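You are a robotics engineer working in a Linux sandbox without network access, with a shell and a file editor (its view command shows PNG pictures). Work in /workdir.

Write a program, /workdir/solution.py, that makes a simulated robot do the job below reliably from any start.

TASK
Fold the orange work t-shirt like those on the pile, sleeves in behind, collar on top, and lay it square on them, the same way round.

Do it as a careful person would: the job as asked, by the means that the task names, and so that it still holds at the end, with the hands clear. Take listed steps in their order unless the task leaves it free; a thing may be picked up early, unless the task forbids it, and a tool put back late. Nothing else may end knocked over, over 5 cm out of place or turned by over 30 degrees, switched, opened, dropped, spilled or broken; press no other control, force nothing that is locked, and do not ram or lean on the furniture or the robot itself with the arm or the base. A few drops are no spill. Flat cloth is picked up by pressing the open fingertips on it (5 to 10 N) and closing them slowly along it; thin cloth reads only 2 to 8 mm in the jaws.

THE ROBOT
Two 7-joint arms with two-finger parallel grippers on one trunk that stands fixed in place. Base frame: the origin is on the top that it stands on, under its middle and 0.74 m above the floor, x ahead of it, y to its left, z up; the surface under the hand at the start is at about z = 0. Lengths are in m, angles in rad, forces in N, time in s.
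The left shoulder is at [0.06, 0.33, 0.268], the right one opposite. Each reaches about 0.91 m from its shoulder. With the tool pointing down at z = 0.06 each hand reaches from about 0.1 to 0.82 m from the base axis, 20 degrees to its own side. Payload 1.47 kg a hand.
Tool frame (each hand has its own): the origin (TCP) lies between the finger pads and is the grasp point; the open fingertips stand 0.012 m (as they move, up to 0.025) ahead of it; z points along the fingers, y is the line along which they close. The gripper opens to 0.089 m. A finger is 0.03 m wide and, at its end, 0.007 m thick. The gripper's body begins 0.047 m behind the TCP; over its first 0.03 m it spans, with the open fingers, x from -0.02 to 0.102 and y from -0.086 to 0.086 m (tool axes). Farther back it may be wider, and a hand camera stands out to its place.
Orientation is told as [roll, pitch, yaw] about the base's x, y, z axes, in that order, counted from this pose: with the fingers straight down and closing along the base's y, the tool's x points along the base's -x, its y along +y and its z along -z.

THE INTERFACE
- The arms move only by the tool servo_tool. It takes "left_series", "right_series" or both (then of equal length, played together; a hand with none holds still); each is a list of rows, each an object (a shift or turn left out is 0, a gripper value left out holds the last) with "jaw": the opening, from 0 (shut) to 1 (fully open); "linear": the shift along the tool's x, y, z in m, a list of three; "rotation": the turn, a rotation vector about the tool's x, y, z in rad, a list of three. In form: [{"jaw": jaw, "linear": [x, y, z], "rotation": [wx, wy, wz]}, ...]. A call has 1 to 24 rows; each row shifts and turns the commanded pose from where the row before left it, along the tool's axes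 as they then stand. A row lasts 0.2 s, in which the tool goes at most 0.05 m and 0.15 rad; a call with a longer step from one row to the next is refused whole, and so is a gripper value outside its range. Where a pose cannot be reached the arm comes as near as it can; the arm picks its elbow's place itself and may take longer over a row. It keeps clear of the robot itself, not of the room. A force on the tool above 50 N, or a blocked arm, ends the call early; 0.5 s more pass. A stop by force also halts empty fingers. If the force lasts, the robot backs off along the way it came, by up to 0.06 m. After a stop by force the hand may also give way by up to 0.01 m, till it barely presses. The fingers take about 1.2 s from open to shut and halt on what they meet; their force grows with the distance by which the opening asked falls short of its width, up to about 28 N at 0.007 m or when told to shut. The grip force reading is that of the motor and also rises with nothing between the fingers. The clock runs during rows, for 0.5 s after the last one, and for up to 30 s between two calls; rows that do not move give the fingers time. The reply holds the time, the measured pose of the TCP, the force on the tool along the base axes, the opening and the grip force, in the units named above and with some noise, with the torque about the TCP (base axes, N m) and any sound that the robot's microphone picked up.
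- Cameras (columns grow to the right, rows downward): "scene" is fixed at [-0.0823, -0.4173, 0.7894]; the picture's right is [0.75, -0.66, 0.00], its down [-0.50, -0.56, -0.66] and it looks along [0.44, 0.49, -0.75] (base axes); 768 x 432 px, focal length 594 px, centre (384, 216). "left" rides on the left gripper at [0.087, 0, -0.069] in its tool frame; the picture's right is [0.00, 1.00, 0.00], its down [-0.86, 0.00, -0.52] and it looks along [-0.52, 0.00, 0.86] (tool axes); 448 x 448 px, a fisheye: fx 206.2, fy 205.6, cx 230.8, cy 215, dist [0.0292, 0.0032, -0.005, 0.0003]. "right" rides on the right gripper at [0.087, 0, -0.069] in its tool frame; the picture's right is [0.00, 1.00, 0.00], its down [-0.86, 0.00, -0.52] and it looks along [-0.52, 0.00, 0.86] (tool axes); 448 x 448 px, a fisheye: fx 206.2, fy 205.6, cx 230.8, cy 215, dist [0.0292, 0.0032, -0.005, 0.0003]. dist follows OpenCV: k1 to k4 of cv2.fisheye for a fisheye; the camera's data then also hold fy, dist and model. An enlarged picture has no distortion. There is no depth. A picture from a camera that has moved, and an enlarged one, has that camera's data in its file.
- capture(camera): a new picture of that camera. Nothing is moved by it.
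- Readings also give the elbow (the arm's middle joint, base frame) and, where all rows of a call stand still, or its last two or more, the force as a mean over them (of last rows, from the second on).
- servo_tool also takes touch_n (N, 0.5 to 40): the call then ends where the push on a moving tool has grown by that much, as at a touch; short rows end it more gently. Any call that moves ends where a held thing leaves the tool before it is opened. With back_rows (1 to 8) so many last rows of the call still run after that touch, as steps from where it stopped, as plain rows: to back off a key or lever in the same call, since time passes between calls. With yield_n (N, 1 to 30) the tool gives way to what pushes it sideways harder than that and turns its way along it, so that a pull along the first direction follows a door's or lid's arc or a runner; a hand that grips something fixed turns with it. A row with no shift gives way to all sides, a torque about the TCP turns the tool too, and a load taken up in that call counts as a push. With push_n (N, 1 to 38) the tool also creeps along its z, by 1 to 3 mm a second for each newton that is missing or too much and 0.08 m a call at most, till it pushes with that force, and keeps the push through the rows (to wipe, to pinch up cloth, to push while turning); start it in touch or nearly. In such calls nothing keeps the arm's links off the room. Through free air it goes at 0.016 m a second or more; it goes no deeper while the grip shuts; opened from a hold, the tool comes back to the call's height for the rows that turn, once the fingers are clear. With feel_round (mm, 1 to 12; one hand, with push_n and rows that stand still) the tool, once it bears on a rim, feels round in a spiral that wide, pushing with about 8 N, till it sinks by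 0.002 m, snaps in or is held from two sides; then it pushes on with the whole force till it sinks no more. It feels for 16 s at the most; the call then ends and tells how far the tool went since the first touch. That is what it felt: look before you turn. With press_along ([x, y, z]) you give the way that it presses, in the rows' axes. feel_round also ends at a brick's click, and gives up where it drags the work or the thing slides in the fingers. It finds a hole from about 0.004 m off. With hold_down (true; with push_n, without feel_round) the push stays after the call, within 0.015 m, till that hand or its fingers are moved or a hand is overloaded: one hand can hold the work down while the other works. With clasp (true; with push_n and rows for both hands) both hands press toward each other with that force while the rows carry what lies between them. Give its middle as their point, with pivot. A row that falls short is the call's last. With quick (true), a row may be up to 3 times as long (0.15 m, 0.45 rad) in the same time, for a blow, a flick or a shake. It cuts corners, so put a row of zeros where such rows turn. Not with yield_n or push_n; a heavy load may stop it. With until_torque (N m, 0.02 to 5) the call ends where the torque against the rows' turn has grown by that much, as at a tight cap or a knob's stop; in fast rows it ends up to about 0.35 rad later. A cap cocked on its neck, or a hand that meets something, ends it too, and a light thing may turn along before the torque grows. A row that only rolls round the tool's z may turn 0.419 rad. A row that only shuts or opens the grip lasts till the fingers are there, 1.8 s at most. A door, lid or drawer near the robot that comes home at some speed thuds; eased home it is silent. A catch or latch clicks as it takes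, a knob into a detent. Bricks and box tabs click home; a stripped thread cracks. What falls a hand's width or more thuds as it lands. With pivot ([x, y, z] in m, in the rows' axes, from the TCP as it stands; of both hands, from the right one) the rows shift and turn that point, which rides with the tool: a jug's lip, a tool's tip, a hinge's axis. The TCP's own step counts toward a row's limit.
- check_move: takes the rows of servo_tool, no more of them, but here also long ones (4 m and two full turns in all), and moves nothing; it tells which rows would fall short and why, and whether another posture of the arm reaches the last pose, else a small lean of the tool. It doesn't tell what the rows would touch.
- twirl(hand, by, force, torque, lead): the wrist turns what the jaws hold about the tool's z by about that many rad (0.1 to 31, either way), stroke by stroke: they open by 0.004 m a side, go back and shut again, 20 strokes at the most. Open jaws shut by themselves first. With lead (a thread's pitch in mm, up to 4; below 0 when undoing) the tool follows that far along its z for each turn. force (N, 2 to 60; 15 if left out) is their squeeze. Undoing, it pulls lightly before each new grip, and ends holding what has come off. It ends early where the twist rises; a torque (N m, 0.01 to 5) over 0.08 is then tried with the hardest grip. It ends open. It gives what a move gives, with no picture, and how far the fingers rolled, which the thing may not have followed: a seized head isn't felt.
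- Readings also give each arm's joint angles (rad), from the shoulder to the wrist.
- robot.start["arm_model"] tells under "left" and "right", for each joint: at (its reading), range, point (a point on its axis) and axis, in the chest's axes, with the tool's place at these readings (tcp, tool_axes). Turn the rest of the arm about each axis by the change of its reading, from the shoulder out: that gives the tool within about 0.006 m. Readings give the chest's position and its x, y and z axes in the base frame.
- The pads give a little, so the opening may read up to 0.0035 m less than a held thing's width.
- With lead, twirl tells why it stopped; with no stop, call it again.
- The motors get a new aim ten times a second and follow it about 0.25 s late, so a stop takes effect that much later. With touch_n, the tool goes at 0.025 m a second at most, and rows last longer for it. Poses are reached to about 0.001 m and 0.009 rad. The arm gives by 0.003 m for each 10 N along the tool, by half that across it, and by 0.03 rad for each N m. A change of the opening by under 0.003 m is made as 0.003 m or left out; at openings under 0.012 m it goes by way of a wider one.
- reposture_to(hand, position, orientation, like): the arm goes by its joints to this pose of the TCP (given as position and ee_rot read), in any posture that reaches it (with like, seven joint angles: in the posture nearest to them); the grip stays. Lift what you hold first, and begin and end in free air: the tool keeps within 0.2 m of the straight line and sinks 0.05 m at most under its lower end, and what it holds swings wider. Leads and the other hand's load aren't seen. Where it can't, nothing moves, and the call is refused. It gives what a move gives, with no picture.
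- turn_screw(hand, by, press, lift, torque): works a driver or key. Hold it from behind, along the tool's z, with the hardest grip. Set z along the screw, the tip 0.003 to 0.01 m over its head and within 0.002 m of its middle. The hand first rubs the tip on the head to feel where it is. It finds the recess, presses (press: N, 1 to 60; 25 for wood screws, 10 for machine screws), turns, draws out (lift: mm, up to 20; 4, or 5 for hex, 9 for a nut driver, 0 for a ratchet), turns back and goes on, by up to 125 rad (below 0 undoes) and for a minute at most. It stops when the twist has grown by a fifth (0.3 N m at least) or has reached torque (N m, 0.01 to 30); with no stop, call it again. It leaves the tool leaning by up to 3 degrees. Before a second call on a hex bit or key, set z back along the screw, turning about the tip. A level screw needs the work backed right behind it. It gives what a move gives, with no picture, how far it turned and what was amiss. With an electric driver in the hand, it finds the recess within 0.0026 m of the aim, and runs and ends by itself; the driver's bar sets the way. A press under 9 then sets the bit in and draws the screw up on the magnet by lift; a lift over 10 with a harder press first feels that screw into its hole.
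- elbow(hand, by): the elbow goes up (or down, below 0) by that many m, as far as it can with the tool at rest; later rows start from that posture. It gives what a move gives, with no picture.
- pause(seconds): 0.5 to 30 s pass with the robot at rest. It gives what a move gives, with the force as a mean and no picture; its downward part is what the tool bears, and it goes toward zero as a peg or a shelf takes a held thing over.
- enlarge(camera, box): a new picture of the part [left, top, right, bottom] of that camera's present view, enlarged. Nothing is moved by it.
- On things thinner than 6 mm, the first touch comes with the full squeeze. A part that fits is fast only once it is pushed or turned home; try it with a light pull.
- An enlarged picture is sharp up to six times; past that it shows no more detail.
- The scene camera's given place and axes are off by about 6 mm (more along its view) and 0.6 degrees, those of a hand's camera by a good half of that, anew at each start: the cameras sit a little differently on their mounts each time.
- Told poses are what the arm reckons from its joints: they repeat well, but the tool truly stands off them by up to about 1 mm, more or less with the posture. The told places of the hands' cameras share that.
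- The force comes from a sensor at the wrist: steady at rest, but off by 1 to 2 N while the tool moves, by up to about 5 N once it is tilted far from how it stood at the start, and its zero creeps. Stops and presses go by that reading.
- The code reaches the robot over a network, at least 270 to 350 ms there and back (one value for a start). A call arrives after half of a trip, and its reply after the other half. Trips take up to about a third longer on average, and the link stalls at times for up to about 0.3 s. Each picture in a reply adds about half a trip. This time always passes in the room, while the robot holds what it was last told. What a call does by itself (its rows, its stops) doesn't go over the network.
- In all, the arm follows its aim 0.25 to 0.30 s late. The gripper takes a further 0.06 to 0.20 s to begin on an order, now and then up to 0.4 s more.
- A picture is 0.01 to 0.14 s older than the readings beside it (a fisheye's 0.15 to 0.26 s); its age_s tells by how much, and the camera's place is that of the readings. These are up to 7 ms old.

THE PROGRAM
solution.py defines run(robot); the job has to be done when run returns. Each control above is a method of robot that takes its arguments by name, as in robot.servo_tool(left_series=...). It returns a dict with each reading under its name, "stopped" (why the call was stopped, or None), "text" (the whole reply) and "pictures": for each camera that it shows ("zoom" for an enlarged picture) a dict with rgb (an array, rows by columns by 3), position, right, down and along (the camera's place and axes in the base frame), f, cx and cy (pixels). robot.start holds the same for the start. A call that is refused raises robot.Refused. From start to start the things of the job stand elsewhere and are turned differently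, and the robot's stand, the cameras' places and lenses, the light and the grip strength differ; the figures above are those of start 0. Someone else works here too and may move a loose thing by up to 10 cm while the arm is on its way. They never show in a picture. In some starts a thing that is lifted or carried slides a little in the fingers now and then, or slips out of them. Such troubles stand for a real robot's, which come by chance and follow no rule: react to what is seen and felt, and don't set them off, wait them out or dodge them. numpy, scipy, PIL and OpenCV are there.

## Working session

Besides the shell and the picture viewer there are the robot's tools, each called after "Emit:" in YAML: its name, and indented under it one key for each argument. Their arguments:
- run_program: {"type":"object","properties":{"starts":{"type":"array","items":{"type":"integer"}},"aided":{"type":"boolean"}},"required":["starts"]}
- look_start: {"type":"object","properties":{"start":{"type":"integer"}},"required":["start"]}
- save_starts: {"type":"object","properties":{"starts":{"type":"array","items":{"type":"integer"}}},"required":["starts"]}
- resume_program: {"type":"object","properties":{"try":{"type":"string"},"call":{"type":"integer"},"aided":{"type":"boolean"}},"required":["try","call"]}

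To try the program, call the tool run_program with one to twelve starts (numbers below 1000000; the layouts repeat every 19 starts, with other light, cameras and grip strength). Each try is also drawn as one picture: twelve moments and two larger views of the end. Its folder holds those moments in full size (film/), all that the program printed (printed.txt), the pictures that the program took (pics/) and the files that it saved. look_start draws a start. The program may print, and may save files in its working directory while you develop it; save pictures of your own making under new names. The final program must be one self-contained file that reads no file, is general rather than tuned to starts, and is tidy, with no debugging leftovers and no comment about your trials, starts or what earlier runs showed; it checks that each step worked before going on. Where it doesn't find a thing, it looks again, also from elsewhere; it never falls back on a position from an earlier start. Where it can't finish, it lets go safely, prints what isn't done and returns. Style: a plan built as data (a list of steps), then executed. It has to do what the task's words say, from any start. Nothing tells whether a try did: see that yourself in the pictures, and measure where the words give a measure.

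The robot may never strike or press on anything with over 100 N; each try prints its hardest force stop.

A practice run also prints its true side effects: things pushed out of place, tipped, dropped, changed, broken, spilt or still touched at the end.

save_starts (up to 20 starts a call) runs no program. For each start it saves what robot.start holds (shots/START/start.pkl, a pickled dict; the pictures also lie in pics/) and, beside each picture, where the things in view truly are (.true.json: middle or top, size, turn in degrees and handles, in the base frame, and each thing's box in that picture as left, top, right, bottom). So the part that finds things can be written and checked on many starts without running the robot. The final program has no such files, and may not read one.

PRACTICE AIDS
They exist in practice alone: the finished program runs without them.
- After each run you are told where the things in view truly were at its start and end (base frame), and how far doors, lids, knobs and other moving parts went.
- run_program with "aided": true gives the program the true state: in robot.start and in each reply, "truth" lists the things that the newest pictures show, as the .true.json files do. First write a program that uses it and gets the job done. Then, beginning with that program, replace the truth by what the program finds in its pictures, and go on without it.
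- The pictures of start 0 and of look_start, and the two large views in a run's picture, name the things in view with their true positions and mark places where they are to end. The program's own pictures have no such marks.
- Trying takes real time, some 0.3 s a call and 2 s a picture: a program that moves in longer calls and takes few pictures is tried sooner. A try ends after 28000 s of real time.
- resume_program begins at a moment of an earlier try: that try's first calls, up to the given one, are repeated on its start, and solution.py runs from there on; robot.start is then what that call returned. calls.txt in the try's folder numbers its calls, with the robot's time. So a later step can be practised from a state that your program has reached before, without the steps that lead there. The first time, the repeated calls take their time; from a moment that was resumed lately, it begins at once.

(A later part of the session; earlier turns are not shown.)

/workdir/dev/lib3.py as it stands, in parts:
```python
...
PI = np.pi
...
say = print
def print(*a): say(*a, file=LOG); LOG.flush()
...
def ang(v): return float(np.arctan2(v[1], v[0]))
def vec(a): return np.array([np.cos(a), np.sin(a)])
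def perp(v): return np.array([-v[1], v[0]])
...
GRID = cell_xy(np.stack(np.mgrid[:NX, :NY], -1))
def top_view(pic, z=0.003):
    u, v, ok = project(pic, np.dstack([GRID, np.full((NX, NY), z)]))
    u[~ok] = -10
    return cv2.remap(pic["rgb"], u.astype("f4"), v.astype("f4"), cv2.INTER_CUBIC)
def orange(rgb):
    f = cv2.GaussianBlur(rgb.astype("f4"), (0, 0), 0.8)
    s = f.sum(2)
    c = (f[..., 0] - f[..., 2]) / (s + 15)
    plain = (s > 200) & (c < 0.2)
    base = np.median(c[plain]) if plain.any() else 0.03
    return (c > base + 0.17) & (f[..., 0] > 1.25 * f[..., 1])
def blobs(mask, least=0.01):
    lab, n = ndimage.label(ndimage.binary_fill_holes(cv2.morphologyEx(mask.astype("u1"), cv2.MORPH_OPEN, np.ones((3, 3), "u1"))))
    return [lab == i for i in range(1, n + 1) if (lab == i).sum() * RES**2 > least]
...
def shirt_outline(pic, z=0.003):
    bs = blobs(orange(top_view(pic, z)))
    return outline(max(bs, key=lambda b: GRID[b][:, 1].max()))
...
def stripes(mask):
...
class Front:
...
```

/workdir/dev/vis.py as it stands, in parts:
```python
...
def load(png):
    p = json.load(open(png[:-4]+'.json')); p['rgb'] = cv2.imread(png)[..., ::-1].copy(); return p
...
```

View /workdir/runs/014_start3/film.png

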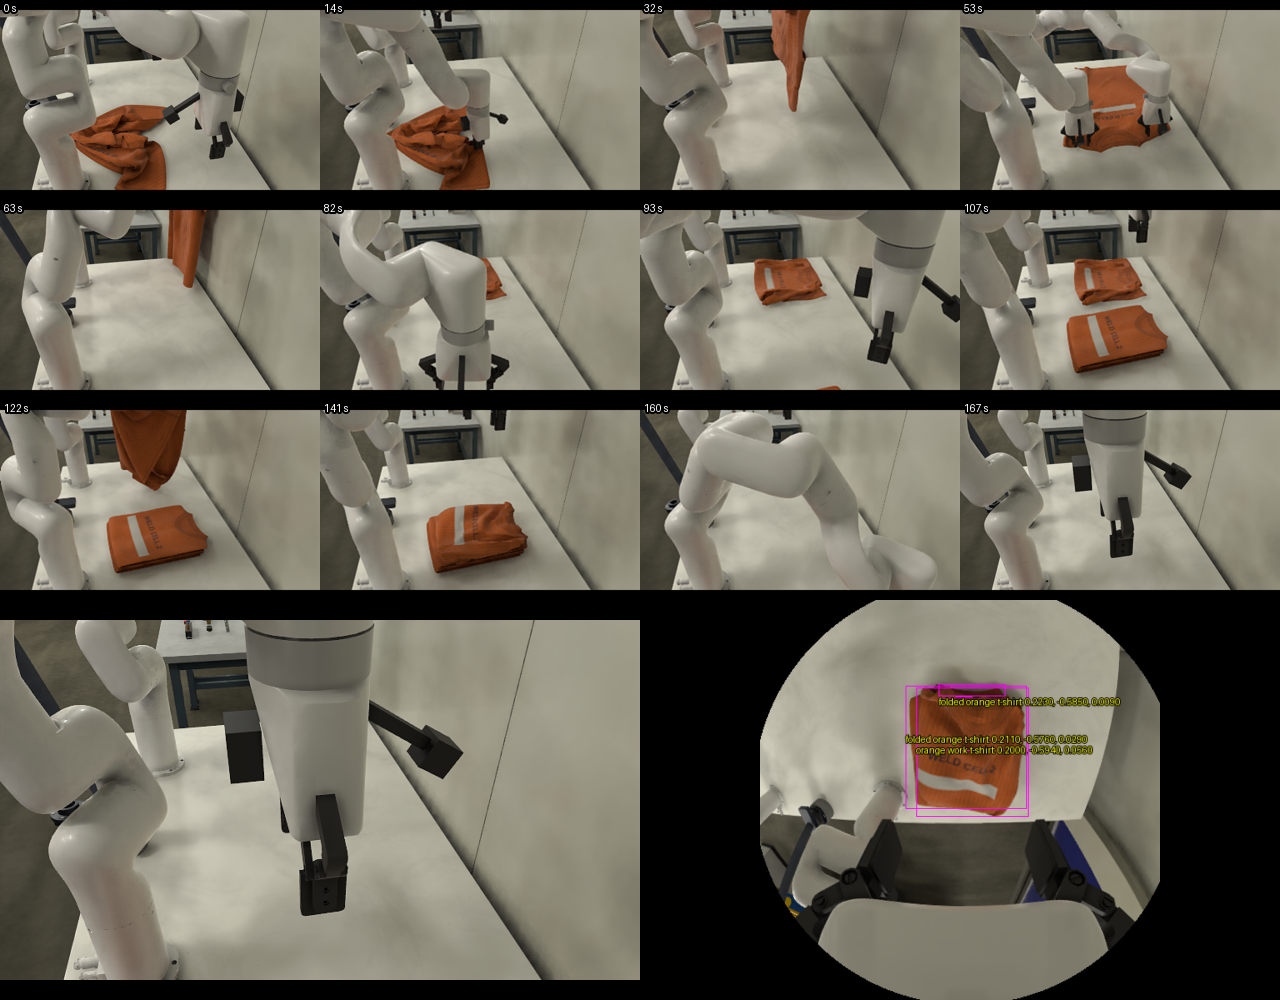

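```bash
cd /workdir; grep -h -E "NOTE|STOPPED" runs/01[0-4]*/log.txt | cut -c1-330 | sed 's/[0-9]\+/N/g' | sort | uniq -c | sort -rn | head -12; grep -A2 "== nipped" runs/013_start12/log.txt | cut -c1-120; python3 - <<'E'
import pickle,json,glob,numpy as np
for n in list(range(19))+[35,54]:
    s=pickle.load(open('/workdir/shots/%d/start.pkl'%n,'rb'))
    T={}
    for f in glob.glob('/workdir/shots/%d/pics/*.true.json'%n):
        t=json.load(open(f)); t=t if isinstance(t,list) else t.get('things',t)
        for x in t:
            if 'folded' in x['name'] and x['centre'][2]>0.02: T['pile']=(x['centre'][:2],x['yaw']+90,x['size'])
            if 'own_corners' in x: T['S']=x['own_corners'][2][:2]; T['B']=x['own_corners'][1][:2]
    print(n,s['left_position'][:2],s['right_position'][:2],round(s['right_joint angles'][6],2),round(s['left_joint angles'][6],2),T)
E
```

```text
      3 STOPPED stopped in row N (right hand): the held thing left the tool; the commanded pose is now the measured one
      3 STOPPED stopped in row N (right hand): the force on the tool passed its limit at N N (the readings are from after the stop); the commanded pose is now the measured one
      2 STOPPED stopped in row N (right hand): the force on the tool changed by as much as was asked; the commanded pose now lies on the row's line, as far along as the tool got
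      2 NOTE ['left hand out of reach, approached as far as the arm can: row N (row N: the arm is stretched; short by N.N m and N.N rad)']
      1 STOPPED stopped in row N (left hand): the force on the tool passed its limit at N N (the readings are from after the stop); the commanded pose is now the measured one
      1 NOTE ['right hand out of reach, approached as far as the arm can: row N (row N: the arm is stretched; short by N.N m and N.N rad)']
      1 NOTE ['left hand out of reach, approached as far as the arm can: row N (row N: the arm would meet the other arm; short by N.N m and N.N rad)']
== nipped t=18.1 real 149 
    l [0.3008, 0.1695, 0.3588] err 0.002 F [-0.1, 0.0, 0.0] w 0.0889 0.1 q [0.76, -0.64, -0.11, 2.22, -0.06, 1.55, 0.12]
    r [0.415, -0.1397, 0.0545] err 0.001 F [-0.1, 0.0, 0.1] w 0.0043 5.6 q [0.07, 0.11, 0.41, 2.49, -0.09, 0.55, -0.18]
--
== nipped t=30.7 real 366 
    l [0.1721, -0.2205, 0.0728] err 0.020 F [-0.1, -0.1, 0.0] w 0.0 20.4 q [1.18, 0.5, 0.22, 1.84, -0.14, 0.81, 1.57]
    r [0.5504, -0.1597, 0.3402] err 0.001 F [-0.4, -0.1, -0.8] w 0.0043 4.9 q [0.07, 0.15, 0.3, 1.55, -0.04, 1.45, 1.21]
0 [0.4596, 0.0546] [0.3751, -0.2703] -2.43 -2.54 {'S': [0.442, -0.325], 'B': [0.017, -0.131]}
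1 [0.3844, -0.0742] [0.4036, -0.4508] 2.54 -2.24 {'S': [0.428, -0.36], 'B': [0.016, -0.139], 'pile': ([0.258, -0.683], -4.0, [0.286, 0.372, 0.02])}
2 [0.5029, 0.0] [0.3795, -0.5162] 2.42 -2.43 {'S': [0.483, -0.314], 'B': [0.033, -0.191], 'pile': ([0.212, -0.626], -5.0, [0.286, 0.372, 0.02])}
3 [0.3868, -0.0626] [0.4321, -0.4861] 2.52 -2.26 {'S': [0.359, -0.398], 'B': [0.013, -0.084], 'pile': ([0.208, -0.585], -5.0, [0.286, 0.372, 0.02])}
4 [0.3883, -0.0506] [0.3451, -0.4936] 2.41 -2.28 {'S': [0.466, -0.305], 'B': [0.011, -0.198], 'pile': ([0.304, -0.689], 8.0, [0.286, 0.372, 0.02])}
5 [0.4617, -0.0299] [0.3902, -0.4487] 2.53 -2.4 {'S': [0.466, -0.334], 'B': [0.02, -0.194], 'pile': ([0.307, -0.7], -1.0, [0.286, 0.372, 0.02])}
6 [0.3883, -0.0503] [0.3111, -0.4589] 2.4 -2.28 {'S': [0.499, -0.256], 'B': [0.033, -0.224], 'pile': ([0.212, -0.672], 16.0, [0.286, 0.372, 0.02])}
7 [0.3876, -0.0544] [0.3815, -0.5151] 2.43 -2.27 {'S': [0.423, -0.282], 'B': [-0.031, -0.174], 'pile': ([0.229, -0.594], 8.0, [0.286, 0.372, 0.02])}
8 [0.4618, -0.0321] [0.3371, -0.3652] 2.58 -2.39 {'S': [0.464, -0.298], 'B': [0.013, -0.178]}
9 [0.4623, -0.0211] [0.4361, -0.4697] 2.53 -2.4 {'S': [0.46, -0.3], 'B': [0.007, -0.188], 'pile': ([0.264, -0.691], 6.0, [0.286, 0.372, 0.02])}
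10 [0.3886, -0.0452] [0.3571, -0.5322] 2.43 -2.29 {'S': [0.462, -0.297], 'B': [0.009, -0.183], 'pile': ([0.166, -0.571], -2.0, [0.286, 0.372, 0.02])}
11 [0.4629, -0.0047] [0.3292, -0.5122] 2.4 -2.42 {'S': [0.374, -0.381], 'B': [-0.003, -0.107], 'pile': ([0.184, -0.664], -7.0, [0.286, 0.372, 0.02])}
12 [0.3852, -0.0747] [0.2771, -0.4173] 2.43 -2.24 {'S': [0.506, -0.263], 'B': [0.04, -0.229], 'pile': ([0.285, -0.665], -9.0, [0.286, 0.372, 0.02])}
13 [0.4622, -0.0221] [0.441, -0.4648] 2.55 -2.38 {'S': [0.462, -0.298], 'B': [0.008, -0.188], 'pile': ([0.298, -0.676], -18.0, [0.286, 0.372, 0.02])}
14 [0.4554, -0.0819] [0.4046, -0.48] 2.5 -2.31 {'S': [0.416, -0.337], 'B': [-0.014, -0.157], 'pile': ([0.246, -0.62], 5.0, [0.286, 0.372, 0.02])}
15 [0.3898, -0.0326] [0.3597, -0.4031] 2.59 -2.31 {'S': [0.455, -0.371], 'B': [0.029, -0.18], 'pile': ([0.265, -0.651], 4.0, [0.286, 0.372, 0.02])}
16 [0.3906, -0.0294] [0.3908, -0.5282] 2.48 -2.31 {'S': [0.423, -0.334], 'B': [0.021, -0.096], 'pile': ([0.312, -0.628], 8.0, [0.286, 0.372, 0.02])}
17 [0.4624, -0.0245] [0.4017, -0.4991] 2.47 -2.39 {'S': [0.411, -0.364], 'B': [0.009, -0.126], 'pile': ([0.27, -0.658], 23.0, [0.286, 0.372, 0.02])}
18 [0.462, -0.0211] [0.357, -0.5409] 2.41 -2.38 {'S': [0.426, -0.318], 'B': [-0.008, -0.146], 'pile': ([0.204, -0.596], -2.0, [0.286, 0.372, 0.02])}
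35 [0.4574, -0.0717] [0.3825, -0.4305] 2.56 -2.31 {'S': [0.423, -0.334], 'B': [0.021, -0.096], 'pile': ([0.312, -0.628], 8.0, [0.286, 0.372, 0.02])}
54 [0.4628, -0.0147] [0.3716, -0.4287] 2.59 -2.4 {'S': [0.423, -0.334], 'B': [0.021, -0.096], 'pile': ([0.312, -0.628], 8.0, [0.286, 0.372, 0.02])}
```

```bash
cd /workdir; cat > tmp/t4.py <<'E'
import sys, glob, os; sys.path.insert(0,'/workdir/dev'); os.chdir('/workdir/tmp')
from lib3 import *
from vis import load
def rect(pic,z,near):
    m=orange(top_view(pic,z)); b=min(blobs(cv2.morphologyEx(m.astype('u1'),cv2.MORPH_CLOSE,cv2.getStructuringElement(cv2.MORPH_ELLIPSE,(27,27)))),key=lambda b:np.linalg.norm(GRID[b].mean(0)-near))
    (x,y),(w,h),a=cv2.minAreaRect((GRID[b]*1000).astype('f4')); return np.array([x,y])/1000,(np.radians(a)+PI/4)%(PI/2)-PI/4
E1=[];E2=[]
for s in (16,0,11,10,4,17,14,3,5,8,12,13):
    d='/workdir/runs/014_start%d/'%s
    T=[eval(l.split('PTRUTH')[1]) for l in open(d+'log.txt') if 'PTRUTH' in l]
    fs=sorted(glob.glob(d+'pics/*_right.png'))[1:]; del fs[1]
    out=[]; ref=None
    for i,(f,t) in enumerate(zip(fs,T)):
        c,a,_=max(t,key=lambda t:t[0][2]); c=np.array(c[:2]); a=np.radians(a); pic=load(f)
        z=0.036 if i<3 else 0.052
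        sc,u,size,_=min(stripes(orange(top_view(pic,z))),key=lambda q:np.linalg.norm(q[0]-c+(0.078,0))); u=u*np.sign(u[0])
        F=Front(pic,z,c-(0.078,0),(1,0)); rc,ra=rect(pic,z,c)
        L=lambda p:(p-c)@np.stack([vec(a),perp(vec(a))],1)*1000
        e=np.r_[L(sc+0.078*u),np.degrees(ang(u)-a),np.degrees(ang(F.u)-a),L(rc),np.degrees(ra-a)]
        if i<3: E1.append(e)
        if i==3: ref=e
        if i>3: E2.append(e-ref)
    pic=load(sorted(glob.glob(d+'pics/*_left.png'))[1:][5]); sc,u,size,_=min(stripes(orange(top_view(pic,0.01))),key=lambda q:np.linalg.norm(q[0]-(0.33,0.29))); u=u*np.sign(u[0])
    P=shirt_outline(pic,0.01); sp=P[(P[:,0]<0.26)&(np.abs(P[:,1]-0.29)<0.13)]; k=np.polyfit(sp[:,1]-0.29,sp[:,0],1)
    say(s,'half stripe',sc.round(3),'ang %.1f'%np.degrees(ang(u)),'spine x %.3f ang %.1f'%(k[1],-np.degrees(k[0])))
np.set_printoptions(precision=1,suppress=True)
for E in (E1,E2): E=np.array(E); say('mean',E.mean(0),'\nstd',E.std(0),'\nmax',np.abs(E).max(0))
E
python3 tmp/t4.py
```

```text
16 half stripe [0.309 0.29 ] ang 1.0 spine x 0.231 ang 2.1
0 half stripe [0.31 0.29] ang 1.0 spine x 0.242 ang 0.1
11 half stripe [0.317 0.293] ang 4.0 spine x 0.232 ang 0.6
10 half stripe [0.304 0.298] ang 4.4 spine x 0.221 ang 1.1
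4 half stripe [0.326 0.291] ang 2.1 spine x 0.234 ang 0.9
17 half stripe [0.319 0.282] ang 1.1 spine x 0.226 ang -0.3
14 half stripe [0.307 0.289] ang 3.5 spine x 0.242 ang 1.8
3 half stripe [0.319 0.296] ang 0.4 spine x 0.243 ang -0.4
5 half stripe [0.319 0.298] ang 1.3 spine x 0.235 ang -0.3
8 half stripe [0.305 0.303] ang 2.9 spine x 0.207 ang 1.0
12 half stripe [0.319 0.287] ang 0.7 spine x 0.220 ang 1.6
13 half stripe [0.319 0.287] ang 1.9 spine x 0.216 ang 1.0
mean [-2.5  0.5  0.1  0.4  2.9  7.7 -0. ] 
std [ 3.5  4.1  0.4  0.8  3.7 39.4  0.7] 
max [  7.9  11.6   0.9   2.2  13.1 239.2   1.6]
mean [-3.8 -2.   0.2 -0.6 -1.5 -1.3 -0.2] 
std [1.8 2.1 1.  1.2 2.8 2.5 1.2] 
max [7.5 5.2 1.9 3.6 6.5 5.1 4.5]
```

```bash
cd /workdir; grep -l "held thing left" runs/*/log.txt runs/*/printed.txt; for f in $(grep -l "held thing left" runs/*/log.txt); do echo $f; grep -B4 -A3 -m1 "held thing left" $f | cut -c1-170; done
```

```text
runs/011_start4/log.txt
runs/013_start14/log.txt
runs/013_start8/log.txt
runs/011_start4/log.txt
push 0.06 [([0.286, -0.682, 0.009], -85.0, 0), ([0.265, -0.696, 0.029], -82.0, 0)] F [3.1, 0.9, 5.0] [0.4642, -0.6612, 0.0268]
push 0.10 [([0.261, -0.687, 0.009], -85.0, 0), ([0.228, -0.702, 0.029], -82.0, 0)] F [5.8, 0.5, 9.2] [0.4277, -0.6675, 0.0303]
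OFF right [ 0.4002 -0.6725  0.0326] [ 0.393 -0.672  0.023]
push 0.13 [([0.242, -0.692, 0.009], -85.0, 0), ([0.201, -0.708, 0.029], -82.0, 0)] F [7.2, 1.5, 12.4] [0.4002, -0.6725, 0.0326]
STOPPED stopped in row 3 (right hand): the held thing left the tool; the commanded pose is now the measured one
end [([0.238, -0.691, 0.009], -85.0, 0), ([0.19, -0.708, 0.029], -82.0, 0)] F [-0.2, 0.1, -0.4] [0.392, -0.6715, 0.1071]
runs/013_start14/log.txt
shove [ 0.382 -0.614] 0.13 [ 0.246 -0.62 ] 0.11 off 0.016
== shoved t=167.3 real 2020 
    l [0.4207, 0.2986, 0.36] err 0.002 F [0.2, -0.3, 0.4] w 0.0397 0.1 q [0.29, -0.39, -0.16, 2.04, -0.06, 1.48, 0.14]
    r [0.467, -0.6173, 0.0375] err 0.008 F [-7.3, -1.1, 11.8] w 0.0669 4.4 q [0.07, 0.51, -0.7, 2.11, 0.52, 0.69, 2.07]
STOPPED stopped in row 3 (right hand): the held thing left the tool; the commanded pose is now the measured one
    PTRUTH [([0.305, -0.605, 0.009], 4.0, 0), ([0.259, -0.614, 0.029], 5.0, 0)]
    TRUTH {'name': 'orange work t-shirt', 'centre': [0.24, -0.633, 0.046], 'corners': [[0.095, -0.789, 0.039], [0.436, -0.768, 0.014], [0.431, -0.466, 0.046], [0.044, -0.
runs/013_start8/log.txt
shove [ 0.358 -0.688] -0.22 [ 0.245 -0.673] -0.22 off -0.015
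== shoved t=177.7 real 2063 
    l [0.4202, 0.3002, 0.3594] err 0.001 F [0.0, 0.0, -0.5] w 0.0405 0.0 q [-0.71, -0.5, 0.59, 2.04, 0.27, 1.52, -0.18]
    r [0.4615, -0.7091, 0.0375] err 0.008 F [-6.5, 2.5, 11.7] w 0.0667 4.4 q [0.18, 1.01, -1.16, 1.81, 1.05, 1.1, 1.99]
STOPPED stopped in row 3 (right hand): the held thing left the tool; the commanded pose is now the measured one
    PTRUTH [([0.279, -0.688, 0.009], -14.0, 0), ([0.256, -0.683, 0.029], -13.0, 0)]
    TRUTH {'name': 'orange work t-shirt', 'centre': [0.18, -0.664, 0.056], 'corners': [[0.341, -0.853, 0.048], [0.413, -0.603, 0.055], [0.046, -0.541, 0.034], [0.042, -0.
```

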